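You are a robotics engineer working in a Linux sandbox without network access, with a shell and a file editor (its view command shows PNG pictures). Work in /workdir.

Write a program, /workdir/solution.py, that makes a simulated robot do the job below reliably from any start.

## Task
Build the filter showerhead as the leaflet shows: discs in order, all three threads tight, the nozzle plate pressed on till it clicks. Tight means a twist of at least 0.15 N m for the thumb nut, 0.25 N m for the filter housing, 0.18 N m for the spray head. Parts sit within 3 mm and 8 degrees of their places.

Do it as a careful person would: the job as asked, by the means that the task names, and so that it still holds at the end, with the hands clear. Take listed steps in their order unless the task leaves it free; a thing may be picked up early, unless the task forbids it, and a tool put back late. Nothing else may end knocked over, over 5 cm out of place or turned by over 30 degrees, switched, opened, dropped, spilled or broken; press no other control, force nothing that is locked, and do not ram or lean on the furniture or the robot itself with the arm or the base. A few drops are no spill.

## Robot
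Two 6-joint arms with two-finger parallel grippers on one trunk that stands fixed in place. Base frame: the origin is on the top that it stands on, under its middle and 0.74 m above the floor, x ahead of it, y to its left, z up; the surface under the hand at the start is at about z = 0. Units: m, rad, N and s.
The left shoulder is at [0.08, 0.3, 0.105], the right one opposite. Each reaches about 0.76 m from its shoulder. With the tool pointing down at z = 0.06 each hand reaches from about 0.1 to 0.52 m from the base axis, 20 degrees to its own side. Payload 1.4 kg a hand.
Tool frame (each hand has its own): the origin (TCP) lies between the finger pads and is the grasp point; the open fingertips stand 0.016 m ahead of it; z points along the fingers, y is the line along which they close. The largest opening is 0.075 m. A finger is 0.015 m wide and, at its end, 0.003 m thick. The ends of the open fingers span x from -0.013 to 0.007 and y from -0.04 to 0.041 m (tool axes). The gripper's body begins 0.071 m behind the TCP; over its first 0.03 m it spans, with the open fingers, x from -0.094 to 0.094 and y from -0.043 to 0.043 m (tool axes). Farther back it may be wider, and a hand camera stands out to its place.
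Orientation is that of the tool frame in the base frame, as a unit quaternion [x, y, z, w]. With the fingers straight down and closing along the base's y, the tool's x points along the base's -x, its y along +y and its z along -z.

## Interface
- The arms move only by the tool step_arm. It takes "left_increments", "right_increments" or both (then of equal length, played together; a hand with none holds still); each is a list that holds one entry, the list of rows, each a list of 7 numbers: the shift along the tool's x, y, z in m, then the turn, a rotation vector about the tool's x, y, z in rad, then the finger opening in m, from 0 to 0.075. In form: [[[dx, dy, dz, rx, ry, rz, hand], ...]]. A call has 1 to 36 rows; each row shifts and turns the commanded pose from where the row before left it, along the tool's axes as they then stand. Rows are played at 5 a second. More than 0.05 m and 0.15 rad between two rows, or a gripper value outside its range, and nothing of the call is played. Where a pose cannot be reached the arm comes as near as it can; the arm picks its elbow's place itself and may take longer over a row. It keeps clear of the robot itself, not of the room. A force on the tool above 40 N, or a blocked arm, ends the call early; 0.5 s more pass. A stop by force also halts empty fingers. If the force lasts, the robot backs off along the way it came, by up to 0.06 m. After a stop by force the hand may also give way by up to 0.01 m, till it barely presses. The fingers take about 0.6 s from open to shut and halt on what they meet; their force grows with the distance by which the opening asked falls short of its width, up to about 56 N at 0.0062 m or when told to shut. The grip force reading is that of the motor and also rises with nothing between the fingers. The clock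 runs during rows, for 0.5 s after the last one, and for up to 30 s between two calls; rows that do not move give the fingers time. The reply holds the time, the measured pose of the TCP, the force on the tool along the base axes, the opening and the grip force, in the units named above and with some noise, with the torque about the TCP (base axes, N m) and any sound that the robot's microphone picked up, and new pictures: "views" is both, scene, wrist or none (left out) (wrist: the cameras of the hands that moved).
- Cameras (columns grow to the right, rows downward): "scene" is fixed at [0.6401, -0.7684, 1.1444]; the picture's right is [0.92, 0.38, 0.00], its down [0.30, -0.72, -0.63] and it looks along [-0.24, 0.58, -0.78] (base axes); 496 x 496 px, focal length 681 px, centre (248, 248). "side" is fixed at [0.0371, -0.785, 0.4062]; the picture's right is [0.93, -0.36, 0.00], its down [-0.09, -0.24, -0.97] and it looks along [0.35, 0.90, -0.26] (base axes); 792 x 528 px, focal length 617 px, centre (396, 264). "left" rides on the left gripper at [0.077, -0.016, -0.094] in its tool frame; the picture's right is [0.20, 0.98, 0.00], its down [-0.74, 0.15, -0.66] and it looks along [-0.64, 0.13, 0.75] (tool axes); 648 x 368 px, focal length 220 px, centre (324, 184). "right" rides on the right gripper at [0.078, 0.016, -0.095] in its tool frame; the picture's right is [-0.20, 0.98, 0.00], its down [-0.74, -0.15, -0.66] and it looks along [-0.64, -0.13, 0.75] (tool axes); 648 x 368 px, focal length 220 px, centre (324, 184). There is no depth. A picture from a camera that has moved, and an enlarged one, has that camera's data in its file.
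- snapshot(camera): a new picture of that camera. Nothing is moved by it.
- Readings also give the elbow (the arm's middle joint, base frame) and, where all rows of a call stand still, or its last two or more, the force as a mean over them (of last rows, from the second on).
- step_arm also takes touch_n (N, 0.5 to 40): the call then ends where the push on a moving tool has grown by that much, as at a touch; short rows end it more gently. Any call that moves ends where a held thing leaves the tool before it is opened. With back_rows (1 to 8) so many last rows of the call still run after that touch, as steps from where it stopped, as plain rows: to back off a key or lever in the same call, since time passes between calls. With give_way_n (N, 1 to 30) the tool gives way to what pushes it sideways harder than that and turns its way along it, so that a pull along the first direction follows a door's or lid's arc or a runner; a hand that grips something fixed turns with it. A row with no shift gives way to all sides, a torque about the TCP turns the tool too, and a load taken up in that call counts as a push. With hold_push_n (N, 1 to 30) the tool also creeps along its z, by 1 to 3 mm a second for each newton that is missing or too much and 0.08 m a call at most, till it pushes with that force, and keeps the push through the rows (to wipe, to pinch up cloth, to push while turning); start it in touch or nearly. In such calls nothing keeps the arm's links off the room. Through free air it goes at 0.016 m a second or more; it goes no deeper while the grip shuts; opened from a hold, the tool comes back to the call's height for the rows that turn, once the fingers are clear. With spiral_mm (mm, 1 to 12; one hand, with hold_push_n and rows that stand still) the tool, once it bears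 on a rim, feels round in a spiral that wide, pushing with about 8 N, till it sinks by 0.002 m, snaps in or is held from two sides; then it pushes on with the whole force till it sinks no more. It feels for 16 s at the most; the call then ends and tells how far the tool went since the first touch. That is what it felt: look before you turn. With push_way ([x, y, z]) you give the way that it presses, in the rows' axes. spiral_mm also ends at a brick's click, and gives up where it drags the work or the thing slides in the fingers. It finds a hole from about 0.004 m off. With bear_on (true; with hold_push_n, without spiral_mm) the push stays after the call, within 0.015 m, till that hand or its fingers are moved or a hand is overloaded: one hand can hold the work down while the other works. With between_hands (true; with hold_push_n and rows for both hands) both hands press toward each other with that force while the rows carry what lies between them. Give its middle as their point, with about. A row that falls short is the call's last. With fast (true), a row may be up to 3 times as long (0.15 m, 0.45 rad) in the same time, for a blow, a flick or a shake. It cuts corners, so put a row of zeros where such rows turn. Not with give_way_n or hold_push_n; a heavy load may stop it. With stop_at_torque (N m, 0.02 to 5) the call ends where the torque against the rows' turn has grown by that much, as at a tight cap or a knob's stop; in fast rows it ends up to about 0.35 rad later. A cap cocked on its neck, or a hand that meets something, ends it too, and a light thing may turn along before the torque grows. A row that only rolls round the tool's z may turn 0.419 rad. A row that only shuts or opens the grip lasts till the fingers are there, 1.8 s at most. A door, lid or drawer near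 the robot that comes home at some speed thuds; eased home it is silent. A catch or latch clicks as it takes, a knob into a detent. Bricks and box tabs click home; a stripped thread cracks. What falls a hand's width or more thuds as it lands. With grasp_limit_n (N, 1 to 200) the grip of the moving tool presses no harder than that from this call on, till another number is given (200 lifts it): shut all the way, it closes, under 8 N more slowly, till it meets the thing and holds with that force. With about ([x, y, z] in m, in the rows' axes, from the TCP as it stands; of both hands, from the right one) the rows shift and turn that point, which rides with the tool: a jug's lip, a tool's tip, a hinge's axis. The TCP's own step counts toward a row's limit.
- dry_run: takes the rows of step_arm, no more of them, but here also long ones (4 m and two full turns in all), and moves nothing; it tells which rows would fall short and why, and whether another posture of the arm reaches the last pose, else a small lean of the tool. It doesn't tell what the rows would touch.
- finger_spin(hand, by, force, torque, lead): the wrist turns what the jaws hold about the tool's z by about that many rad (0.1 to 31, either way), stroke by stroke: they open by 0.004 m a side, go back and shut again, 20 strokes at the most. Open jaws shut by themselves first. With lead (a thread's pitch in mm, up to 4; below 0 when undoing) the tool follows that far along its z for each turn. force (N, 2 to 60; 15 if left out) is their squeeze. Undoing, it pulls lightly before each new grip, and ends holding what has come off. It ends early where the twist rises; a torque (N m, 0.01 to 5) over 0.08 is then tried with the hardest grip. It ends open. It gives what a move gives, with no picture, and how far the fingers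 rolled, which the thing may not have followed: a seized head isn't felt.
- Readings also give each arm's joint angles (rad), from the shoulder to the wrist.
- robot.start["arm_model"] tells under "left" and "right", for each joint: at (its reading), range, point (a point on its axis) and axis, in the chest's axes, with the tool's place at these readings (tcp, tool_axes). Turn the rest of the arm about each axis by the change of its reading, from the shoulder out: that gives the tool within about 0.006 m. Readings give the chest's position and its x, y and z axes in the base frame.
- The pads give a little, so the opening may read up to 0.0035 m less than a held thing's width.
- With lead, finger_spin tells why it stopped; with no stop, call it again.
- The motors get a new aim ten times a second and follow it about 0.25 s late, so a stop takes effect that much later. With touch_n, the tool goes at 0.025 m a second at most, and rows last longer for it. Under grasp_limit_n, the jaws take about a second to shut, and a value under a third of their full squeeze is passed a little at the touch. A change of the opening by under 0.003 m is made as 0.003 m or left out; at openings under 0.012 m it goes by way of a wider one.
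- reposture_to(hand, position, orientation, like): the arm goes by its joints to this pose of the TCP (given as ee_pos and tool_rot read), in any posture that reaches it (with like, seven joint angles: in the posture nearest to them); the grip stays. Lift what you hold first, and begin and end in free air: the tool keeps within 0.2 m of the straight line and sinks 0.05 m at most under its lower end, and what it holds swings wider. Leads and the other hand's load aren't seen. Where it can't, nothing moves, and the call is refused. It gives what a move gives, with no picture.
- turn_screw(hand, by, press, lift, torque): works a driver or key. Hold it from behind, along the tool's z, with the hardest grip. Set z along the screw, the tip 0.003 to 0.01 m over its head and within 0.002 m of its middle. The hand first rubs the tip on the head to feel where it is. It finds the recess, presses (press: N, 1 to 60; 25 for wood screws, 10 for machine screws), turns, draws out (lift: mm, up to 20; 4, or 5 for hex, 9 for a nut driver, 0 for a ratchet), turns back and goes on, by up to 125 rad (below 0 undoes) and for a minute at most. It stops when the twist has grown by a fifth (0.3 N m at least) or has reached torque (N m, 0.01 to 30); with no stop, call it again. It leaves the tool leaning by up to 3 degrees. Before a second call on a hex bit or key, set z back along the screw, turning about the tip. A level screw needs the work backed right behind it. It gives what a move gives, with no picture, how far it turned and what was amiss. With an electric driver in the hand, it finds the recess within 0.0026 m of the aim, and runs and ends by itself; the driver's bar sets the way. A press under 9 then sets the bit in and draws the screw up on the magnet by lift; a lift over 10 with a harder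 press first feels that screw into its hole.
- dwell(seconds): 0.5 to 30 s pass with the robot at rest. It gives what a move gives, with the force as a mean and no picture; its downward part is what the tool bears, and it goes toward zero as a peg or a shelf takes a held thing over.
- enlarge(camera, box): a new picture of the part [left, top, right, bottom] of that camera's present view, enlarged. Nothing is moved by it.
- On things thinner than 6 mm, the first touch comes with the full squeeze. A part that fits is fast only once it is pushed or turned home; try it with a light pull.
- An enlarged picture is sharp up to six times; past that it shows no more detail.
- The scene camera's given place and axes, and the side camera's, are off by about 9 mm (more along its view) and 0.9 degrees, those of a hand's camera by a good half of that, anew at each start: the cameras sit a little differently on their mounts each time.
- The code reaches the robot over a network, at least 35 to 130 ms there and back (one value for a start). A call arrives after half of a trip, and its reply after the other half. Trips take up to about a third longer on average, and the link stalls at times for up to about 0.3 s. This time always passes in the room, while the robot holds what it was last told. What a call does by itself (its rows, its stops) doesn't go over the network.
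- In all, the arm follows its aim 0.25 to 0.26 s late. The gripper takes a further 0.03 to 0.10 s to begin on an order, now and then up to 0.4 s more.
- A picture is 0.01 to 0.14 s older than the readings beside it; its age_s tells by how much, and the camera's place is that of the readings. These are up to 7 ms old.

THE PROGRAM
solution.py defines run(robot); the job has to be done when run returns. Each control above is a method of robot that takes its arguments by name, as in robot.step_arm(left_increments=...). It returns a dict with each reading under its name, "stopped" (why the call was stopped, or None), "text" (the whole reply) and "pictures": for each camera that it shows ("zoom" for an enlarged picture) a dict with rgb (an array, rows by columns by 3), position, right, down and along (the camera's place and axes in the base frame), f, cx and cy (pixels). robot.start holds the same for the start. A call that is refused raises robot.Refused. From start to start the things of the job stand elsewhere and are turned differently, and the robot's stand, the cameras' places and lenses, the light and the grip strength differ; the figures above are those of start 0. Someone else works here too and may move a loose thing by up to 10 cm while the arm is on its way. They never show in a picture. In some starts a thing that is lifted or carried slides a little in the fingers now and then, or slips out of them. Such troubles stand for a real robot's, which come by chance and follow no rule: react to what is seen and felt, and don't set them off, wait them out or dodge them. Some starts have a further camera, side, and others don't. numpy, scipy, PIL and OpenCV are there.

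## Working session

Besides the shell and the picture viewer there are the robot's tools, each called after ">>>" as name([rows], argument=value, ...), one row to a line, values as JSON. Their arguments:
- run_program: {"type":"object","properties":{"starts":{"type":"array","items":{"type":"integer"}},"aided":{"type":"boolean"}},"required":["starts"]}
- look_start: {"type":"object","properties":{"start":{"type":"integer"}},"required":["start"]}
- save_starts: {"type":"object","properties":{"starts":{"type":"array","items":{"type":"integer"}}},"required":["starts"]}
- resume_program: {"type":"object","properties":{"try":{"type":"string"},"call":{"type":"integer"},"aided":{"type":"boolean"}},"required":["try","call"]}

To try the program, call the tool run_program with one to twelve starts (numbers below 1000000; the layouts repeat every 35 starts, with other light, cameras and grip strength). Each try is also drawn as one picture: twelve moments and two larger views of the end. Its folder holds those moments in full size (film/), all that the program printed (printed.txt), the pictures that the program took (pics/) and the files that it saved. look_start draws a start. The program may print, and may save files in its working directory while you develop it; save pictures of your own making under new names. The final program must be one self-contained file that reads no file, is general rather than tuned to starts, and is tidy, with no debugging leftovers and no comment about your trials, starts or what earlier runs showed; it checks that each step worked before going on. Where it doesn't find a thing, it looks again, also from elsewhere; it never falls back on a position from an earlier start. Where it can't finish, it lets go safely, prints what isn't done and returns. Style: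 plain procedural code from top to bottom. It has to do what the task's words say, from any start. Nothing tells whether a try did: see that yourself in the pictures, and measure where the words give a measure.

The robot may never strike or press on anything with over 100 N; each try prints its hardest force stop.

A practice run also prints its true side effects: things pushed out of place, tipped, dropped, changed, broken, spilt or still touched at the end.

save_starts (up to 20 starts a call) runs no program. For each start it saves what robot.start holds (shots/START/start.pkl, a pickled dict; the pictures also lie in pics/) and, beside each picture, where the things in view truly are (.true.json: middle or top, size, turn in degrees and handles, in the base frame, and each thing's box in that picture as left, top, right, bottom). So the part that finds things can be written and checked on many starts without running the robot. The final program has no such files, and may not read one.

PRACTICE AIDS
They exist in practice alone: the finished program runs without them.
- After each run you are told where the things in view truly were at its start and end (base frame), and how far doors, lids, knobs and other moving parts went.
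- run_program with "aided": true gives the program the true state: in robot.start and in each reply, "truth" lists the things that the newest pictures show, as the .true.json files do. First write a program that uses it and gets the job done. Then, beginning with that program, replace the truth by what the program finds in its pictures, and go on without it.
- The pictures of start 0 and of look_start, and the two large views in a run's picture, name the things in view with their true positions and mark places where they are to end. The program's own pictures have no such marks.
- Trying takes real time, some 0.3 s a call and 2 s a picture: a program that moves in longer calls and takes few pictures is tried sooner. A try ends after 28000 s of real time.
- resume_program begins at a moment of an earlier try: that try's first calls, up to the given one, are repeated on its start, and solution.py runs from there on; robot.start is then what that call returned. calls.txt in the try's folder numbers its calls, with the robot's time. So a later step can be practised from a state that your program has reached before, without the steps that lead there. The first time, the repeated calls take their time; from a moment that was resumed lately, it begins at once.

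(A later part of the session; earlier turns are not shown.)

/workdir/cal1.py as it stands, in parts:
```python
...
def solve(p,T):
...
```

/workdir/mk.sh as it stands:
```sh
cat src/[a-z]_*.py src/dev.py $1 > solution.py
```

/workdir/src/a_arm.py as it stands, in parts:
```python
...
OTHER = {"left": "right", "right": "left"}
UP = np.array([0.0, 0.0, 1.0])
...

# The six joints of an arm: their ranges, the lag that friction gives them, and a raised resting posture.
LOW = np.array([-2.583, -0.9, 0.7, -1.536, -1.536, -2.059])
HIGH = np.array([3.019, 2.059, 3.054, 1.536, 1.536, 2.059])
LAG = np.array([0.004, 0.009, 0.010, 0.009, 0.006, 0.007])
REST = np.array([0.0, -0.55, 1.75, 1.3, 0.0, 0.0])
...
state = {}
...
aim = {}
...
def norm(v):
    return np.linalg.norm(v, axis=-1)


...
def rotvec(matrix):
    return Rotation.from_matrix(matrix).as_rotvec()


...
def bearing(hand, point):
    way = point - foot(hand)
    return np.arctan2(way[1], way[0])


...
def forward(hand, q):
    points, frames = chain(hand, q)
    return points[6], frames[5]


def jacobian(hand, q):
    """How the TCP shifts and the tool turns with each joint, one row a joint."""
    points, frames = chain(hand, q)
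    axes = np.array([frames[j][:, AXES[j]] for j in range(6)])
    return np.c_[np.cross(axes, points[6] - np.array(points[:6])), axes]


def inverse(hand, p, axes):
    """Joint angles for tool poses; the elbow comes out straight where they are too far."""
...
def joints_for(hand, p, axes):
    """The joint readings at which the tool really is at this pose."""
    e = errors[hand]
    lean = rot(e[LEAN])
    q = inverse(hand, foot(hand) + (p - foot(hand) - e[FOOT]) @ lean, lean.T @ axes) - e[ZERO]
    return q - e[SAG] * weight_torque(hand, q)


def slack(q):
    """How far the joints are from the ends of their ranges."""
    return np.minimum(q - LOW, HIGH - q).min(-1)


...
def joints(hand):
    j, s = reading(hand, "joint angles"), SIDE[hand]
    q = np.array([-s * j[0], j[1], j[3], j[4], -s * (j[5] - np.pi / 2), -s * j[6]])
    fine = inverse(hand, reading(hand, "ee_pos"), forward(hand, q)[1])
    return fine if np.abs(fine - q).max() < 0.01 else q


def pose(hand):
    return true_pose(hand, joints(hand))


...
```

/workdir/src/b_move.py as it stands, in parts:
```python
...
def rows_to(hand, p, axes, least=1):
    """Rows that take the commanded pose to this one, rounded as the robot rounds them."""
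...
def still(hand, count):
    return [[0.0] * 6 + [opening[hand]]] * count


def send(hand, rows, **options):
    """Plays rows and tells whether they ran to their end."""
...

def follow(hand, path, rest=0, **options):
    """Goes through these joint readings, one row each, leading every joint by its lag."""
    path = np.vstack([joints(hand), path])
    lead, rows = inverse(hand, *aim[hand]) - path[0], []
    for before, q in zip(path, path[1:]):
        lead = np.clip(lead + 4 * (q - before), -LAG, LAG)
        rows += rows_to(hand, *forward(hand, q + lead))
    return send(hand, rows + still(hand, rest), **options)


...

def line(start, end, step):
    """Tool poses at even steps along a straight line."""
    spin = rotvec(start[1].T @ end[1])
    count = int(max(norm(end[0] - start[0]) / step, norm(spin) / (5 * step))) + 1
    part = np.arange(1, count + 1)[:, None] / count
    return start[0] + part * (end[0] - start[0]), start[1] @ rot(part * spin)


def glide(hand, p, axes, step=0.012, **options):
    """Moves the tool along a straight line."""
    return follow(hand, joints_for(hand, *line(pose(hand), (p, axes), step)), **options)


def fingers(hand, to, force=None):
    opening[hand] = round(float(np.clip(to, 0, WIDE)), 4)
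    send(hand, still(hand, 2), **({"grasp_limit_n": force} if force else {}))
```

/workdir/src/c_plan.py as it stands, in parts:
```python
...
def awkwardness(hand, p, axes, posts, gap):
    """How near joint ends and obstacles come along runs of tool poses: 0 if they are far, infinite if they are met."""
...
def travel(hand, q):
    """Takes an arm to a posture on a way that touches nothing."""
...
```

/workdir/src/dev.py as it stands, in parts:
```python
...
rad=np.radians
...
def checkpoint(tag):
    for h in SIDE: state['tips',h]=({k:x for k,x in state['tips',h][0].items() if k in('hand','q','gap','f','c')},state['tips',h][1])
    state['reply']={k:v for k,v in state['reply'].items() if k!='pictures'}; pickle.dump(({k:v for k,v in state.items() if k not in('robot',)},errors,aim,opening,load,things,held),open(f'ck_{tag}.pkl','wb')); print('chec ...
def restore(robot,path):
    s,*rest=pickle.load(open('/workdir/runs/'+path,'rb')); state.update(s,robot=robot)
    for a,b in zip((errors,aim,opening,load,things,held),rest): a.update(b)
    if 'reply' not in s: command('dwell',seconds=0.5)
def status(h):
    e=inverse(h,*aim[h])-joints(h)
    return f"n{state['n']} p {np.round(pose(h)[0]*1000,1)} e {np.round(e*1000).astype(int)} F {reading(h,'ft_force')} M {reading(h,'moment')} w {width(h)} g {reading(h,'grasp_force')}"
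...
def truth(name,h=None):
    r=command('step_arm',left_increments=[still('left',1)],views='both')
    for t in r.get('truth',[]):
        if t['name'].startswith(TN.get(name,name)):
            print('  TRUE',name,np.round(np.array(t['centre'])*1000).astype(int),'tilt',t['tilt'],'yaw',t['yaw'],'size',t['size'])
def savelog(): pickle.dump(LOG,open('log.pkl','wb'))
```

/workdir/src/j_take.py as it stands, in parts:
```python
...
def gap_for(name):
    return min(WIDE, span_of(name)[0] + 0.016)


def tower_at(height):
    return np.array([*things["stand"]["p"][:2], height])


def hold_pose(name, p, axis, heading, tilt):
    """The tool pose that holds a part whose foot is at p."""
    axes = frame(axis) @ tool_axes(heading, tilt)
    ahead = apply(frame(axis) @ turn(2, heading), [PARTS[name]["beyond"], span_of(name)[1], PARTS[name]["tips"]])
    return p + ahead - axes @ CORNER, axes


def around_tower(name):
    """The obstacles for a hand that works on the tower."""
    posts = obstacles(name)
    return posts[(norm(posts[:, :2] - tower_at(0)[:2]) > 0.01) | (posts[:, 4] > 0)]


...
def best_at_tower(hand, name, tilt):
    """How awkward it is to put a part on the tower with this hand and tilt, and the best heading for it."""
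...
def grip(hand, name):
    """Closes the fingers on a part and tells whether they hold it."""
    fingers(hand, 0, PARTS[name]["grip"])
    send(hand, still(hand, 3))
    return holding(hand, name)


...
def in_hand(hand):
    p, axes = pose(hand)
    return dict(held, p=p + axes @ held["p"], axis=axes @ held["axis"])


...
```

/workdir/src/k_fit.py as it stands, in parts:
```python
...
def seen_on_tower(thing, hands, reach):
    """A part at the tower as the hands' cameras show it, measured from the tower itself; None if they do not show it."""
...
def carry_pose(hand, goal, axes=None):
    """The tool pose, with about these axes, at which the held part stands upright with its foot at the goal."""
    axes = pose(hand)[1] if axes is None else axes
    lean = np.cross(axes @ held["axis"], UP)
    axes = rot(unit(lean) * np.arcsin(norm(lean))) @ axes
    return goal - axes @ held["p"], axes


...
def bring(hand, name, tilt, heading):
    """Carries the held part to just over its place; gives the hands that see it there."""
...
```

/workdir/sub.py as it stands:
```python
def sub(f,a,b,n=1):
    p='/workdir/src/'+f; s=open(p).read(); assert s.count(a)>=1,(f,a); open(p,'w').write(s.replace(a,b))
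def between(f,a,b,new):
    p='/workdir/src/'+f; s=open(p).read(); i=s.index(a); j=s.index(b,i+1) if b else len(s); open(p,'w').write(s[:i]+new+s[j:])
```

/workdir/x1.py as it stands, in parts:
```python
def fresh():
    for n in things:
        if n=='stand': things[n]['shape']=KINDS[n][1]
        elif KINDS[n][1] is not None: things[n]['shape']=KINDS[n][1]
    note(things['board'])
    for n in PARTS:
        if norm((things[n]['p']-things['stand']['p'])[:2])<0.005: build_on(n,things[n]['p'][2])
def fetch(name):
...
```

```bash
cd /workdir; cat src/dev.py x1.py e12.py e13.py sub.py tr.py off.py
```

```text
# ---- development only
import pickle, time, os
np.set_printoptions(precision=4,suppress=True,linewidth=200)
rad=np.radians
LOG=[]
_command=command
def command(name,**kw):
    r=_command(name,**kw); state['n']=state.get('n',0)+1
    LOG.append((state['n'],name,kw,{k:v for k,v in r.items() if k not in('pictures','truth')}))
    if r.get('stopped'): print('STOP',state['n'],r['stopped'])
    for l in r["text"].split("\n") if name!="dry_run" and not r.get("stopped") else []:
        if 'sound' in l or 'heard' in l or 'reach' in l or 'commanded' in l: print('  TEXT',state['n'],l[:250])
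    for t in r.get('truth',[]) or []: state.setdefault('truth',{})[t['name']]=t
    return r
def dev_init(robot):
    state.update(robot=robot,reply=robot.start)
    for h in SIDE:
        errors[h]=USUAL.copy(); aim[h]=(reading(h,'ee_pos'),Rotation.from_quat(reading(h,'tool_rot')).as_matrix()); opening[h]=WIDE; load[h]=()
def checkpoint(tag):
    for h in SIDE: state['tips',h]=({k:x for k,x in state['tips',h][0].items() if k in('hand','q','gap','f','c')},state['tips',h][1])
    state['reply']={k:v for k,v in state['reply'].items() if k!='pictures'}; pickle.dump(({k:v for k,v in state.items() if k not in('robot',)},errors,aim,opening,load,things,held),open(f'ck_{tag}.pkl','wb')); print('checkpoint',tag,'call',state['n'],'t',state['reply']['t'])
def restore(robot,path):
    s,*rest=pickle.load(open('/workdir/runs/'+path,'rb')); state.update(s,robot=robot)
    for a,b in zip((errors,aim,opening,load,things,held),rest): a.update(b)
    if 'reply' not in s: command('dwell',seconds=0.5)
def status(h):
    e=inverse(h,*aim[h])-joints(h)
    return f"n{state['n']} p {np.round(pose(h)[0]*1000,1)} e {np.round(e*1000).astype(int)} F {reading(h,'ft_force')} M {reading(h,'moment')} w {width(h)} g {reading(h,'grasp_force')}"
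def keep(tag,v):
    os.makedirs('views',exist_ok=True); pickle.dump(dict({k:x for k,x in v.items() if k in('hand','other','q','gap','f','c','rgb','p','R')},truth=state.get('truth')),open(f'views/{state["n"]:04d}_{tag}.pkl','wb')); return v
TN={'first mesh':'mesh','second mesh':'mesh','housing':'filter housing','seal':'housing seal','washer':'rubber','copper disc':'copper','clay disc':'clay','zeolite disc':'zeo','carbon disc':'carb','calcium disc':'calc'}
def brief(): print(' '.join(f"{n[:4]}:{t.get('sure',0)*100:.0f}{np.round(middle_of(t)*1000).astype(int)}".replace('  ',' ') for n,t in things.items()))
def trace(tag,view,objs,text):
    print(' ',tag,text)
    os.makedirs('views',exist_ok=True)
    pickle.dump(dict({k:x for k,x in view.items() if k in('hand','other','q','gap','f','c','rgb','p','R')},objs=objs,text=text,errors=dict(errors)),open(f'views/{state["n"]:04d}_{tag}.pkl','wb'))
def truth(name,h=None):
    r=command('step_arm',left_increments=[still('left',1)],views='both')
    for t in r.get('truth',[]):
        if t['name'].startswith(TN.get(name,name)):
            print('  TRUE',name,np.round(np.array(t['centre'])*1000).astype(int),'tilt',t['tilt'],'yaw',t['yaw'],'size',t['size'])
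def savelog(): pickle.dump(LOG,open('log.pkl','wb'))
def fresh():
    for n in things:
        if n=='stand': things[n]['shape']=KINDS[n][1]
        elif KINDS[n][1] is not None: things[n]['shape']=KINDS[n][1]
    note(things['board'])
    for n in PARTS:
        if norm((things[n]['p']-things['stand']['p'])[:2])<0.005: build_on(n,things[n]['p'][2])
def fetch(name):
    for _ in range(3):
        cost,hand,tilt,heading=choose_grasp(things[name]); print(name,hand,round(cost,2),np.degrees([tilt,heading]).round(),'n',state['n'],'t',state['reply']['t'])
        if take(name,hand,tilt,heading): return hand,tilt
        old=middle_of(things[name]); V=[]
        for sw in (-0.6,0.6):
            if look_at(hand,old,0.2,0.3,sw): V.append(snapshot(hand))
        t,sure=spot(name,V,old,0.13); print(' refound',sure,t['p']); note(t)
    raise Trouble(name)
def finish(name,hand,hands,seat):
    let_go(hand); back_off(hand)
    t=seen_on_tower(dict(things[name],p=tower_at(seat),axis=UP),hands,8); truth(name)
    build_on(name,seat)
    for h in hands[::-1]: travel(h,REST)
    checkpoint(name.replace(' ','_'))
def simple(name,drop=-0.001):
    hand,tilt=fetch(name); hands=bring(hand,name,tilt,best_at_tower(hand,name,tilt)[1])
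    seat=PARTS[name]['seat']
    if name=='seal':
        settle(hand,*carry_pose(hand,tower_at(0.076)),0.0005); seen_on_tower(in_hand(hand),hands,4)
    glide(hand,*carry_pose(hand,tower_at(seat+drop)),0.004,rest=1); print('  down',status(hand),np.round((in_hand(hand)['p']-tower_at(seat))*1000,1))
    if name=='seal': seen_on_tower(in_hand(hand),hands,4)
    finish(name,hand,hands,seat)
def run(robot):
    restore(robot,'024_start0/ck_survey.pkl'); fresh()
    simple('seal',0.012)
def nudge(hand,miss,ramp,k=0.7):
    way=np.sign(miss); lead=inverse(hand,*aim[hand])-joints(hand)
    push=np.where(np.abs(miss)>0.0007,way*np.maximum(way*lead,k*LAG)+miss,0)
    return send(hand,rows_to(hand,*forward(hand,joints(hand)+np.clip(push,-0.04,0.04)),ramp)+still(hand,1))
def settle2(hand,p,axes,ramp,wrist):
    goal=joints_for(hand,p,axes); out=[]
    for k in range(7):
        at,turned=pose(hand); e=p-at; out.append(norm(e[:2])*1000)
        if norm(e[:2])<0.0003 and abs(e[2])<0.0015: break
        miss=goal-joints(hand)
        if wrist and norm(e[:2])<0.002:
            J=jacobian(hand,joints(hand))[3:5,:3]; d=np.linalg.solve(J[:,:2].T,e[:2])
            if abs(e[2]-d@J[:,2])<0.0015: miss=np.r_[0,0,0,d,0]; out[-1]*=-1
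        nudge(hand,miss,ramp)
    return out
def run(robot):
    restore(robot,'027_start0/ck_seal.pkl'); hand='right'; tilt=rad(45); heading=bearing(hand,tower_at(0))
    axes=tool_axes(heading,tilt); p=tower_at(0.2)-axes@CORNER; opening[hand]=0.051
    travel(hand,joints_for(hand,p,axes))
    for ramp,wrist in ((4,0),(1,1),(3,1)):
        dice=np.random.RandomState(0); print(ramp,wrist)
        for k in range(9):
            g=p+dice.randn(3)*0.002; print('  ',np.round(settle2(hand,g,axes,ramp,wrist),1))
    savelog()
    # stiffness: closed fingers on the block's top
    fingers(hand,0,20); axes=tool_axes(heading,rad(35)); c=tower_at(0.168)-axes@CORNER+0.004*unit(axes[:,2]*[1,1,0])*0
    glide(hand,c+0.01*UP,axes); settle(hand,c+0.004*UP,axes); glide(hand,c-0.002*UP,axes,0.002)
    K=np.array([80,80,80,10,10,10.]); q0=joints(hand)
    for F in (2,4,8,12,16,12,8,4):
        q=q0+jacobian(hand,q0)[:,2]*-F/K
        send(hand,rows_to(hand,*forward(hand,q),4)+still(hand,4)); J=jacobian(hand,joints(hand))
        print(F,status(hand),reading(hand,'mean force'),'tau',np.round(-J@np.r_[reading(hand,'mean force'),reading(hand,'moment')],2))
def sub(f,a,b,n=1):
    p='/workdir/src/'+f; s=open(p).read(); assert s.count(a)>=1,(f,a); open(p,'w').write(s.replace(a,b))
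def between(f,a,b,new):
    p='/workdir/src/'+f; s=open(p).read(); i=s.index(a); j=s.index(b,i+1) if b else len(s); open(p,'w').write(s[:i]+new+s[j:])
from off import *
run=sys.argv[1]; fake(int(glob.glob(f'runs/{run}*')[0].split('start')[1])%35 if 0 else 0)
kw=dict(a.split('=') for a in sys.argv[2:]); kw={k:(v if k=='tag' else eval(v)) for k,v in kw.items()}
traces(run,**kw)
import pickle,sys,numpy as np,glob
exec(''.join(open(f).read() for f in sorted(glob.glob('/workdir/src/[a-z]_*.py'))+['/workdir/src/dev.py']))
from tools import montage
class Rb: pass
def fake(start):
    r=Rb(); r.start=pickle.load(open(f'/workdir/shots/{start}/start.pkl','rb')); begin(r)
def fix(v):
    o=v.get('other',REST); v['other']=o if isinstance(o,tuple) else (o,WIDE); return v
def views(run,tag='*'): return [fix(dict(pickle.load(open(f,'rb')),name=f.split('/')[-1][:-4])) for f in sorted(glob.glob(f'/workdir/runs/{run}{"*" if len(run)==3 else ""}/views/*_{tag}.pkl'))]
def flip(im): return np.ascontiguousarray(im[::-1,::-1])
def draw(v,X,col=(255,0,0),im=None,k=1):
    if im is None: im=cv2.resize(v['rgb'],None,fx=k,fy=k,interpolation=cv2.INTER_CUBIC)
    for u in (project(v,X)+0.5)*k-0.5:
        if abs(u).max()<5000: cv2.circle(im,tuple(np.round(u*16).astype(int)),8,col,-1,cv2.LINE_AA,4)
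    return im
def gridpic(v,o,ax,r,z0,z1,s=0.0001,every=0.005):
    ax=np.array(ax,float); u=unit(np.cross(ax,v['p']-o))
    a,z=np.meshgrid(np.arange(-r,r,s),np.arange(z1,z0,-s)); m=project(v,o+a[...,None]*u+z[...,None]*ax).astype(np.float32)
    im=cv2.remap(v['rgb'],m,None,2)
    for k in range(int(np.ceil(z0/every)),int(z1/every)+1):
        i=min(im.shape[0]-1,int(round((z1-k*every)/s))); im[i,::5]=(255,0,0); cv2.putText(im,str(round(k*every*1000)),(0,i),0,0.4,(255,255,0))
    for k in range(-int(r/every),int(r/every)+1): im[::5,min(im.shape[1]-1,int(round((r+k*every)/s)))]=(255,0,0)
    return im
def bundle(V,shapefn,d0,p0,ax0=UP,sp=(0.01,0.01,1e-5),sa=1e-5,sd=0.002,reaches=(12,8,5,3,2,1.5,1.5),group=None,sv=(0.001,0.003)):
    """dims d (mm), pose, per-view perturbation"""
    d0=np.array(d0,float); n=len(d0); group=group or list(range(len(V))); G=max(group)+1
    sig=np.r_[np.ones(n)*sd*1000,sp,[sa]*3,np.tile([sv[0]]*3+[sv[1]]*3,G)]; x=np.zeros(len(sig))
    def un(x):
        y=x*sig; W=[dict(v,p=v['p']+y[n+6+6*g:n+9+6*g],R=rot(y[n+9+6*g:n+12+6*g])@v['R']) for v,g in zip(V,group)]
        return d0+y[:n],np.array(p0)+y[n:n+3],rot(y[n+3:n+6]),W
    def sh(d): return np.array(shapefn(*d),float)*[0.001,0.001,1]
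    for v in V: soft(v)
    for w in reaches:
        d,p,A,W=un(x); S=sh(d); M=[]
        for v in W:
            ax=A@ax0; P,nr=contour(v,S,p,ax); E,wt=edges(v,project(v,p+P),nr,w)
            z=P@ax; rad_=P-z[:,None]*ax; r=norm(rad_); rz=np.c_[r,z]
            a,b=S[:-1,:2],S[1:,:2]; t=np.clip(((rz[:,None]-a)*(b-a)).sum(-1)/(((b-a)**2).sum(-1)+1e-14),0,1); k=norm(a+t[...,None]*(b-a)-rz[:,None]).argmin(1)
            M.append((unit(rad_)@A,k,t[np.arange(len(k)),k],nr,E,wt))
        def f(x):
            d,p,A,W=un(x); S=sh(d); out=[]
            for v,(u,k,t,nr,E,wt) in zip(W,M):
                rz=S[k,:2]+t[:,None]*(S[k+1,:2]-S[k,:2]); X=p+(u*rz[:,:1]+rz[:,1:]*ax0)@A.T
                out.append(((project(v,X)-E)*nr).sum(1)*wt)
            return np.r_[np.concatenate(out),0.3*np.repeat(x,10)]
        r=least_squares(f,x,loss='cauchy',f_scale=max(0.6,w/4),max_nfev=15); x=r.x
    d,p,A,W=un(x); print('dims',np.round(d,2),'p',np.round(p*1000,1),'ax',np.round(A@ax0,3),'res',np.median(abs(r.fun)).round(2))
    return d,p,A@ax0,W,[flip(draw(v,p+contour(v,sh(d),p,A@ax0)[0])) for v in W]
def top(v,c,z,r=0.07,s=0.0004):
    x,y=np.meshgrid(np.arange(-r,r,s),np.arange(r,-r,-s)); m=project(v,np.stack([x+c[0],y+c[1],0*x+z],-1)).astype(np.float32); im=cv2.remap(v['rgb'],m,None,2)
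    k=int(0.01/s+.5); im[::k,::3]=255; im[::3,::k]=255
    return im
STARTS=[0,3,6,8,12,13,16,20,24,29,30,33]
WORLD=pickle.load(open('/workdir/W.pkl','rb'))
def survey_views(s,tag='wide'):
    fake(s); V=views(f'020_start{s}',tag)
    for v in V: v.setdefault('other',REST); placed(v)
    if tag=='wide':
        for h in SIDE: find_cast([v for v in V if v['hand']==h])
    return V

def rough_views(s):
    V=survey_views(s); e,off=pickle.load(open('/workdir/rough.pkl','rb'))[s]; errors.update(e)
    for h in SIDE: find_tips([v for v in V if v['hand']==h])
    for v in V: placed(v)
    return V,[dict(t,centre=np.array(t['centre'])+[*off,0]) for t in WORLD[s%35]]

def fine_views(s):
    V,T=rough_views(s); e,th=pickle.load(open(f'/workdir/fine{s}.pkl','rb')); errors.update(e)
    for v in V: placed(v)
    G=np.array([t['p'][:2] for t in th[:-1]]); TT=np.array([t['centre'][:2] for t in T]); d=G[:,None]-TT; off=np.median(d[np.arange(len(G)),norm(d).argmin(1)],0)
    return V,[dict(t,centre=t['centre']+[*off,0]) for t in T],th
def ck(path):
    s,*rest=pickle.load(open('/workdir/runs/'+path,'rb')); state.update(s)
    for a,b in zip((errors,aim,opening,load,things,held),rest): a.update(b)
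def traces(run,lo=0,hi=99999,tag='*',cols=4,scale=0.6,pick=None):
    ims=[]
    for v in views(run,tag):
        n=int(v['name'][:4])
        if not lo<=n<=hi or (pick and n not in pick): continue
        errors.update(v.get('errors',{})); im=v['rgb'].copy()
        for o,c in zip(v.get('objs',[]),[(255,0,0),(0,255,0),(255,255,0)]): draw(v,o['p']+contour(v,o['shape'],o['p'],o['axis'])[0][::2],c,im)
        im=flip(im); cv2.putText(im,v['name']+' '+v.get('text','')[:40],(4,20),0,0.6,(255,255,0),2); ims.append(im)
    montage(ims,min(cols,len(ims)),'/workdir/m.png',scale); print(len(ims))
```

```bash
cd /workdir; cat > t.py <<'EOF'
from sub import *
sub('a_arm.py','''# The six joints of an arm: their ranges, the lag that friction gives them, and a raised resting posture.''','''# The six joints of an arm: their ranges, their stiffness, the lag that friction gives them, and a raised resting posture.''')
sub('a_arm.py','''LAG = np''','''STIFF = np.array([80, 80, 80, 10, 10, 10])
LAG = np''')
between('b_move.py','def follow(','def line(','''def follow(hand, path, rest=0, push=0.0, **options):
    """Goes through these joint readings, one row each, leading every joint by its lag and bearing down with a push in N."""
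    path = np.vstack([joints(hand), path])
    lead, rows = inverse(hand, *aim[hand]) - path[0], []
    for before, q, force in zip(path, path[1:], np.broadcast_to(push, len(path) - 1)):
        lead = np.clip(lead + 4 * (q - before), -LAG, LAG)
        rows += rows_to(hand, *forward(hand, q + lead - force * jacobian(hand, q)[:, 2] / STIFF))
    return send(hand, rows + still(hand, rest), **options)


def settle(hand, p, axes, tolerance=0.0005, tries=10):
    """Nudges the joints through their friction till the tool is at this pose; the last bit is left to the wrist."""
    goal, weights = joints_for(hand, p, axes), np.array([1, 1, 0.4])
    for count in range(tries):
        q, (at, turned) = joints(hand), pose(hand)
        off, askew, allowed = (p - at) * weights, norm(rotvec(turned.T @ axes)), tolerance * (1 + count / tries)
        if norm(off) < allowed and askew < 0.02:
            return True
        wrist = jacobian(hand, q)[3:5, :3] * weights
        trim = np.linalg.lstsq(wrist.T, off, rcond=None)[0]
        miss = np.r_[0, 0, 0, trim, 0] if norm(off - trim @ wrist) < 0.8 * allowed and askew + norm(trim) < 0.02 else goal - q
        way = np.sign(miss) * (abs(miss) > 0.0007)
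        lead = way * (np.maximum(way * (inverse(hand, *aim[hand]) - q), 0.7 * LAG) + abs(miss))
        if not send(hand, rows_to(hand, *forward(hand, q + np.clip(lead, -0.04, 0.04)), 3) + still(hand, 1)):
            break
    return False


''')
EOF
python t.py
cat > e14.py <<'EOF'
def arc(hand,name,tilt,height):
    h=bearing(hand,tower_at(0))+np.radians(np.arange(120,-121,-6))
    p,axes=hold_pose(name,tower_at(height),UP,h,tilt)
    ok=np.isfinite(awkwardness(hand,p[:,None],axes[:,None],around_tower(name),gap_for(name)))&(slack(joints_for(hand,p,axes))>0.08)
    runs=np.split(np.arange(len(h)),np.flatnonzero(~ok))
    best=max((r[ok[r]] for r in runs),key=len)
    return h[best]
def run(robot):
    restore(robot,'026_start0/ck_second_mesh.pkl'); fresh()
    name='thumb nut'
    hand,tilt=fetch(name); H=arc(hand,name,tilt,0.16); print(np.degrees(H[[0,-1]]))
    hands=bring(hand,name,tilt,best_at_tower(hand,name,tilt)[1])
    state['job']=hand,tilt,hands
    glide(hand,*carry_pose(hand,tower_at(0.160)),0.002,rest=1); print('  down',status(hand),np.round((in_hand(hand)['p']-tower_at(0))*1000,1))
    seen_on_tower(in_hand(hand),hands,4); truth(name)
    travel(OTHER[hand],REST)
    checkpoint('nut_on')
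    heading=best_at_tower(hand,name,tilt)[1]; z=in_hand(hand)['p'][2]
    for k in range(4):
        hs=H[H<heading] if k==0 else H
        for part in np.array_split(hs,3):
            follow(hand,joints_for(hand,*hold_pose(name,tower_at(z),UP,part,tilt)),push=3,stop_at_torque=0.3)
            print('  turn',np.degrees(part[-1]).round(),status(hand),np.round((in_hand(hand)['p']-tower_at(0))*1000,1))
        z=in_hand(hand)['p'][2]
        fingers(hand,gap_for(name))
        follow(hand,joints_for(hand,*hold_pose(name,tower_at(z),UP,H[::-1],tilt)))
        seen_on_tower(dict(held,p=tower_at(z),axis=UP),[hand],4); truth(name)
        grip(hand,name); print('  grip',status(hand))
    savelog()
EOF
sh mk.sh "x1.py e14.py"
```

```text
(no output)
```

>>> resume_program(try="026_start0", call=366, aided=true)

```text
start 0: the program ran to its end; ended at 698 s after 69 calls; force stops 0; side effects: filter nut is still touched; picture: runs/030_start0/film.png
truly, at the start (base frame, m): housing seal middle [0.332, -0.222, 0.019], turned -85.0 degrees; mesh screen middle [0.548, -0.107, 0.004], turned 136.0 degrees; copper filter disc middle [0.422, 0.104, 0.007], turned -140.0 degrees; calcium filter disc middle [0.309, 0.22, 0.007], turned 124.0 degrees; carbon filter disc middle [0.504, 0.269, 0.007], turned 155.0 degrees; clay filter disc middle [0.542, 0.103, 0.007], turned 165.0 degrees; zeolite filter disc middle [0.411, 0.199, 0.007], turned 30.0 degrees; mesh screen middle [0.247, 0.054, 0.004], turned -2.0 degrees; flow limiter middle [0.33, -0.131, 0.01], turned 85.0 degrees; rubber washer middle [0.34, -0.28, 0.02], turned -90.0 degrees; thumb nut middle [0.33, 0.102, 0.007], turned -65.0 degrees; filter housing middle [0.605, -0.172, 0.029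], turned 79.0 degrees; spray head middle [0.299, -0.025, 0.031], turned 76.0 degrees; nozzle plate middle [0.427, -0.155, 0.007], turned -76.0 degrees; leaflet middle [0.715, 0.176, 0.133], turned -90.0 degrees
truly, at the end (base frame, m): housing seal middle [0.411, -0.051, 0.07], turned -108.0 degrees; mesh screen middle [0.41, -0.049, 0.078], turned 148.0 degrees; copper filter disc middle [0.41, -0.05, 0.088], turned -133.0 degrees; calcium filter disc middle [0.411, -0.05, 0.101], turned 76.0 degrees; carbon filter disc middle [0.41, -0.051, 0.114], turned 111.0 degrees; clay filter disc middle [0.41, -0.051, 0.127], turned 141.0 degrees; zeolite filter disc middle [0.411, -0.05, 0.14], turned 1.0 degrees; mesh screen middle [0.411, -0.05, 0.151], turned 40.0 degrees; flow limiter middle [0.33, -0.131, 0.01], turned 85.0 degrees; rubber washer middle [0.34, -0.28, 0.02], turned -90.0 degrees; thumb nut middle [0.41, -0.05, 0.168], turned 155.0 degrees; filter housing middle [0.605, -0.172, 0.029], turned 79.0 degrees; spray head middle [0.299, -0.025, 0.031], turned 76.0 degrees; nozzle plate middle [0.427, -0.155, 0.007], turned -76.0 degrees; leaflet middle [0.715, 0.176, 0.133], turned -90.0 degrees
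 M [0.02 0.03 0.02] w 0.0255 g 11.5 [ -1.3   0.7 163.5]
  turn -36.0 n402 p [404.5 -47.6 182.1] e [  7  34 -13  31   3   3] F [-0.3 -0.9  1.1] M [-0.03  0.06  0.03] w 0.0255 g 12.1 [ -1.6   0.6 164.2]
  tower right 0.48 0.52 [2.7 1.  0.2] [ -0.4  -1.  164.5] [-0.7  0.3]
  TRUE thumb nut [410 -50 170] tilt 0 yaw -148.0 size [0.028, 0.028, 0.013]
  grip n408 p [411.3 -53.8 183.7] e [  1  14 -14  21  -4 -18] F [-4.9 -2.6  0.2] M [ 0.08 -0.25  0.02] w 0.0265 g 13.2
  turn 60.0 n409 p [404.3 -52.8 181.5] e [ 5 -1 34  9 26 12] F [ 0.1 -0.5  4.1] M [-0.08 -0.17  0.01] w 0.0262 g 12.4 [ -2.4  -0.4 163.6]
  turn 12.0 n410 p [403.1 -50.1 180.8] e [ 4 24  0 44  9  4] F [1.  0.  1.3] M [-0.06 -0.03  0.03] w 0.0259 g 9.6 [ -2.3   0.2 162.9]
  turn -36.0 n411 p [404.1 -47.5 181.5] e [ 6 25 -1 21  2 16] F [-9.8 -7.6  0. ] M [ 0.35 -0.32 -0.04] w 0.0253 g 15.7 [ -2.2   0.5 163.6]
  tower right 0.43 0.59 [2.5 1.4 0.3] [ -0.5  -1.3 164.2] [-0.3 -0.3]
  TRUE thumb nut [410 -50 169] tilt 0 yaw 75.0 size [0.028, 0.028, 0.013]
  grip n417 p [411.1 -53.  182.1] e [  1   9 -12  19   1 -20] F [-7.7 -4.3 -0.4] M [ 0.19 -0.4   0.03] w 0.0265 g 14.7
  turn 60.0 n418 p [404.4 -52.2 180.1] e [ 4  5 19 26 26  9] F [ 0.6 -0.3  5.5] M [ 0.01 -0.06  0.03] w 0.0265 g 14.3 [ -2.2   0.3 162.3]
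  turn 12.0 n419 p [403.2 -50.  179.3] e [ 5 22  1 43 11  7] F [-0.7  0.9  1.1] M [-0.13 -0.09  0.03] w 0.0263 g 13.9 [ -2.2   0.3 161.4]
  turn -36.0 n420 p [404.6 -47.7 180.3] e [  6  31 -14  33  -2  13] F [ 1.  -1.2  0.9] M [-0.11  0.08  0.06] w 0.026 g 11.5 [ -1.6   0.3 162.4]
  tower right 0.48 0.58 [2.9 0.8 0.2] [ -0.4  -0.7 163.2] [-0.1  0.2]
  TRUE thumb nut [410 -50 169] tilt 0 yaw -63.0 size [0.028, 0.028, 0.013]
  grip n426 p [411.  -53.5 181.3] e [  0  10 -11  14  -4   1] F [-2.3 -0.2  0.5] M [ 0.08 -0.1  -0.02] w 0.0269 g 13.2
  turn 60.0 n427 p [404.5 -52.4 179.5] e [ 5  6 20 25 26  7] F [-0.1 -0.4  3.6] M [-0.03 -0.12  0.02] w 0.0269 g 13.0 [ -2.1   0.1 161.6]
  turn 12.0 n428 p [402.9 -50.2 178.3] e [ 6 28 -8 51 16  7] F [-0.7 -1.3  1.6] M [-0.09 -0.12  0.06] w 0.0267 g 12.4 [ -2.5   0.2 160.4]
  turn -36.0 n429 p [404.1 -46.8 179.2] e [  5  29 -10  29   2   5] F [-0.9 -0.8  0.1] M [0.   0.07 0.01] w 0.0267 g 12.0 [ -2.1   1.3 161.2]
  tower right 0.49 0.53 [2.4 0.9 0.2] [ -0.5  -1.  162.6] [-1.   0.4]
  TRUE thumb nut [410 -50 168] tilt 0 yaw 155.0 size [0.028, 0.028, 0.013]
  grip n435 p [411.  -53.7 181.1] e [ 0 10 -7 12 -3 -4] F [-1.   0.  -0.3] M [-0.01 -0.03  0.03] w 0.0272 g 15.5
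```

```bash
cd /workdir; head -30 runs/030_start0/printed.txt; cat runs/030_start0/calls.txt | tail -42 | cut -c1-160; python tr.py 030 tag=tower cols=3 scale=0.7
```

```text
thumb nut right 0.0 [38. 48.] n 366 t 574.5
  look thumb nut 0.70 [-2.1 -0.3 -0. ] [0. 0. 1.]
  look thumb nut 0.76 [ 0.4 -0.   0.1] [0. 0. 1.]
  grip n377 p [326.  100.7  18.7] e [ 0  1  0 10  1 -2] F [-1.4 -0.9 -0.2] M [ 0.03 -0.02 -0.04] w 0.0256 g 11.0
[107.6778 -36.3222]
  tower right 0.64 0.54 [-0.3 -0.5  0.1] [  0.3  -0.9 173.5] [1.1 0.7]
  tower left 0.61 0.53 [ 1.6 -1.7  0.2] [ -0.8   1.2 173.8] [0.2 0.3]
  off [ 0.8 -0.6 -1.3] [0.3 0.3]
  tower right 0.63 0.54 [-0.3 -0.4  0. ] [ -0.1  -0.1 173.9] [ 0.5 -0.2]
  tower left 0.61 0.52 [ 1.7 -1.7  0.2] [ -1.7   1.6 174.4] [-0.1 -0.4]
  off [-0.1 -0.  -0.8] [-0.  -0.5]
  down n395 p [405.3 -51.6 181.9] e [  7  -2  15 -12  14  -1] F [0.5 1.2 1.8] M [0.   0.03 0.  ] w 0.0256 g 12.4 [ -0.3   0.  164.1]
  tower right 0.60 0.56 [-0.3 -0.9 -0.1] [ -0.7   0.1 163.9] [1.1 0.3]
  tower left 0.58 0.54 [ 1.6 -1.7  0.2] [ -1.9   1.5 164.4] [ 0.2 -0.1]
  TRUE thumb nut [410 -50 170] tilt 0 yaw -77.0 size [0.028, 0.028, 0.013]
checkpoint nut_on call 399 t 626.9
  turn 12.0 n400 p [403.7 -49.9 181.1] e [  7  32 -10  58  16   7] F [-0.4 -0.7  1.6] M [-0.05 -0.05 -0.01] w 0.0256 g 11.9 [ -1.6   0.6 163.2]
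  turn -12.0 n401 p [404.1 -48.5 181.4] e [ 6 26 -2 38  4  2] F [-1.2 -0.4  0.9] M [0.02 0.03 0.02] w 0.0255 g 11.5 [ -1.3   0.7 163.5]
  turn -36.0 n402 p [404.5 -47.6 182.1] e [  7  34 -13  31   3   3] F [-0.3 -0.9  1.1] M [-0.03  0.06  0.03] w 0.0255 g 12.1 [ -1.6   0.6 164.2]
  tower right 0.48 0.52 [2.7 1.  0.2] [ -0.4  -1.  164.5] [-0.7  0.3]
  TRUE thumb nut [410 -50 170] tilt 0 yaw -148.0 size [0.028, 0.028, 0.013]
  grip n408 p [411.3 -53.8 183.7] e [  1  14 -14  21  -4 -18] F [-4.9 -2.6  0.2] M [ 0.08 -0.25  0.02] w 0.0265 g 13.2
  turn 60.0 n409 p [404.3 -52.8 181.5] e [ 5 -1 34  9 26 12] F [ 0.1 -0.5  4.1] M [-0.08 -0.17  0.01] w 0.0262 g 12.4 [ -2.4  -0.4 163.6]
  turn 12.0 n410 p [403.1 -50.1 180.8] e [ 4 24  0 44  9  4] F [1.  0.  1.3] M [-0.06 -0.03  0.03] w 0.0259 g 9.6 [ -2.3   0.2 162.9]
  turn -36.0 n411 p [404.1 -47.5 181.5] e [ 6 25 -1 21  2 16] F [-9.8 -7.6  0. ] M [ 0.35 -0.32 -0.04] w 0.0253 g 15.7 [ -2.2   0.5 163.6]
  tower right 0.43 0.59 [2.5 1.4 0.3] [ -0.5  -1.3 164.2] [-0.3 -0.3]
  TRUE thumb nut [410 -50 169] tilt 0 yaw 75.0 size [0.028, 0.028, 0.013]
  grip n417 p [411.1 -53.  182.1] e [  1   9 -12  19   1 -20] F [-7.7 -4.3 -0.4] M [ 0.19 -0.4   0.03] w 0.0265 g 14.7
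  turn 60.0 n418 p [404.4 -52.2 180.1] e [ 4  5 19 26 26  9] F [ 0.6 -0.3  5.5] M [ 0.01 -0.06  0.03] w 0.0265 g 14.3 [ -2.2   0.3 162.3]
  turn 12.0 n419 p [403.2 -50.  179.3] e [ 5 22  1 43 11  7] F [-0.7  0.9  1.1] M [-0.13 -0.09  0.03] w 0.0263 g 13.9 [ -2.2   0.3 161.4]
394 620.2 s step_arm
395 622.6 s step_arm
396 622.7 s enlarge
397 623.0 s enlarge
398 624.0 s step_arm
399 626.9 s step_arm
400 628.9 s step_arm
401 630.3 s step_arm
402 631.7 s step_arm
403 632.9 s step_arm
404 638.6 s step_arm
405 638.7 s enlarge
406 639.6 s step_arm
407 641.9 s step_arm
408 643.1 s step_arm
409 645.5 s step_arm
410 647.7 s step_arm
411 649.9 s step_arm
412 651.2 s step_arm
413 656.8 s step_arm
414 656.9 s enlarge
415 657.9 s step_arm
416 660.1 s step_arm
417 661.3 s step_arm
418 663.7 s step_arm
419 665.9 s step_arm
420 668.2 s step_arm
421 669.4 s step_arm
422 675.0 s step_arm
423 675.1 s enlarge
424 676.1 s step_arm
425 678.3 s step_arm
426 679.5 s step_arm
427 681.9 s step_arm
428 684.1 s step_arm
429 686.3 s step_arm
430 687.5 s step_arm
431 693.2 s step_arm
432 693.3 s enlarge
433 694.3 s step_arm
434 696.5 s step_arm
435 697.7 s step_arm
10
```

View /workdir/m.png

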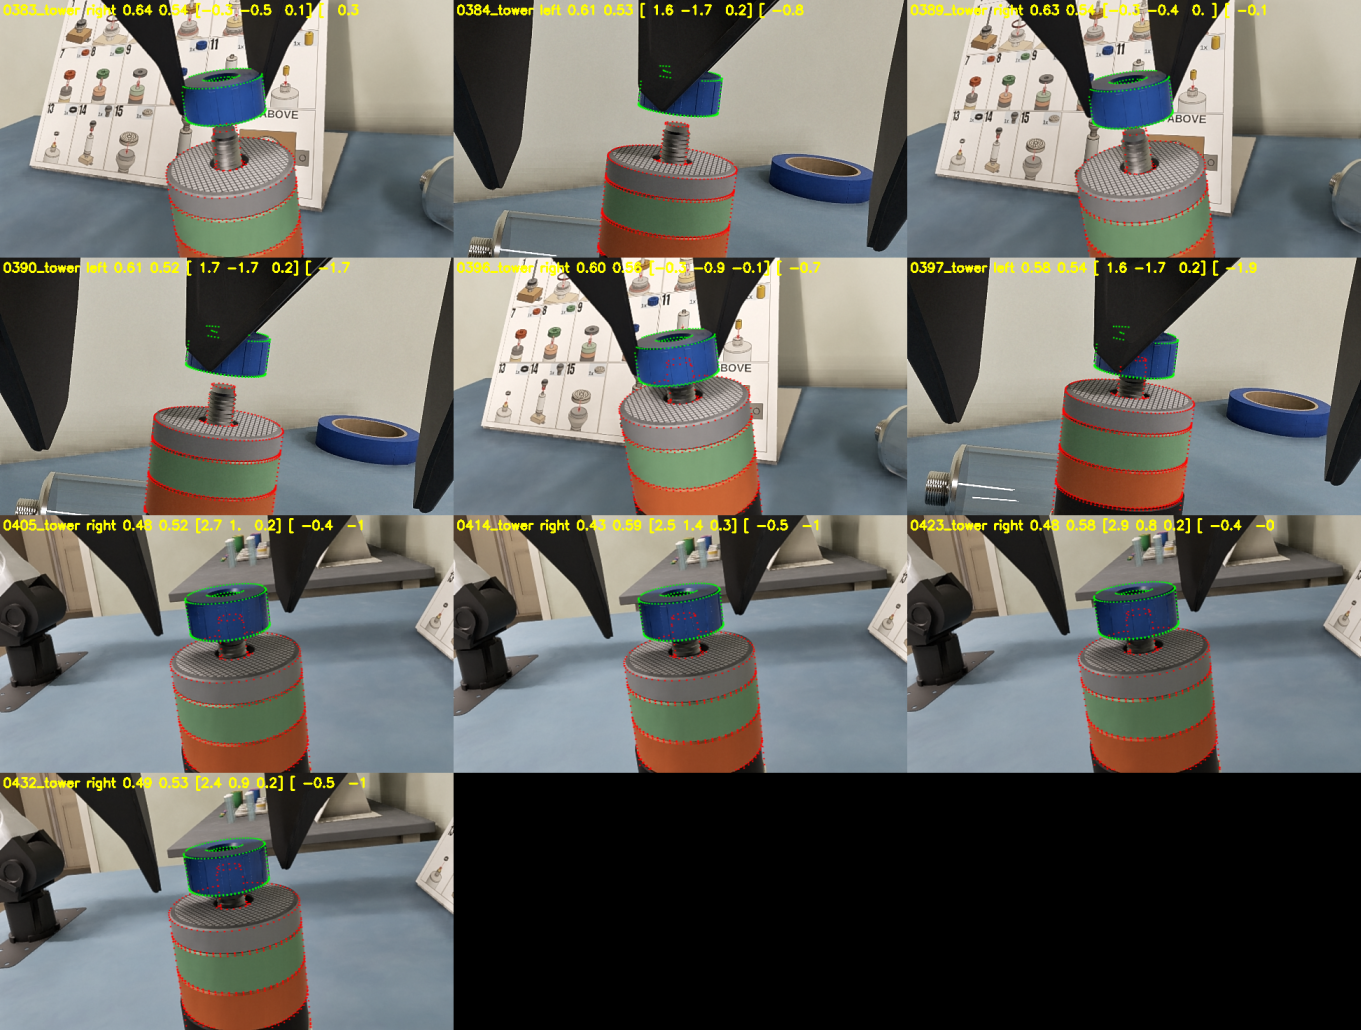

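```bash
cd /workdir; cat >> x1.py <<'EOF'
def arc(hand,name,tilt,height):
    h=bearing(hand,tower_at(0))+np.radians(np.arange(120,-121,-6))
    p,axes=hold_pose(name,tower_at(height),UP,h,tilt)
    ok=np.isfinite(awkwardness(hand,p[:,None],axes[:,None],around_tower(name),gap_for(name)))&(slack(joints_for(hand,p,axes))>0.08)
    runs=np.split(np.arange(len(h)),np.flatnonzero(~ok))
    best=max((r[ok[r]] for r in runs),key=len)
    return h[best]
def head(hand):
    a=pose(hand)[1]; return np.arctan2(a[1,2],a[0,2])
def twist(hand):
    q=joints(hand); J=jacobian(hand,q); tau=(inverse(hand,*aim[hand])-q)*STIFF
    w=np.linalg.solve(J,tau); return w[5]+np.cross(pose(hand)[0]-tower_at(0),w[:3])[2]
EOF
cat > e15.py <<'EOF'
def run(robot):
    restore(robot,'030_start0/ck_nut_on.pkl'); fresh()
    name='thumb nut'; hand,tilt,hands=state['job']; H=arc(hand,name,tilt,0.16)
    z=0.164; hs=H[H<head(hand)]
    for k in range(19):
        if z<0.1556 and 'c' not in state: state['c']=z; checkpoint('nut_near')
        if z>0.1556:
            ok=follow(hand,joints_for(hand,*hold_pose(name,tower_at(z),UP,hs,tilt)),push=1,stop_at_torque=0.25)
            print('  turn',np.degrees(head(hand)).round(),round(twist(hand),3),status(hand))
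        else:
            for h in np.arange(hs[0],hs[-1],-rad(6)):
                ok=follow(hand,joints_for(hand,*hold_pose(name,tower_at(z),UP,np.array([h+rad(3),h]),tilt)),rest=2)
                print('  turn',np.degrees([h,head(hand)]).round(1),round(twist(hand),3),status(hand))
                if twist(hand)<-0.5: ok=False; break
        if not ok: print(state['reply']['text']); break
        z-=0.0015*(hs[0]-hs[-1])/2/np.pi
        fingers(hand,gap_for(name))
        follow(hand,joints_for(hand,*hold_pose(name,tower_at(z),UP,H[::-1],tilt)))
        settle(hand,*hold_pose(name,tower_at(z),UP,H[0],tilt),0.001,3)
        if k%3==0: truth(name); print(z)
        grip(hand,name); hs=H[1:]
    fingers(hand,gap_for(name)); truth(name)
    savelog()
EOF
sh mk.sh "x1.py e15.py"
```

```text
(no output)
```

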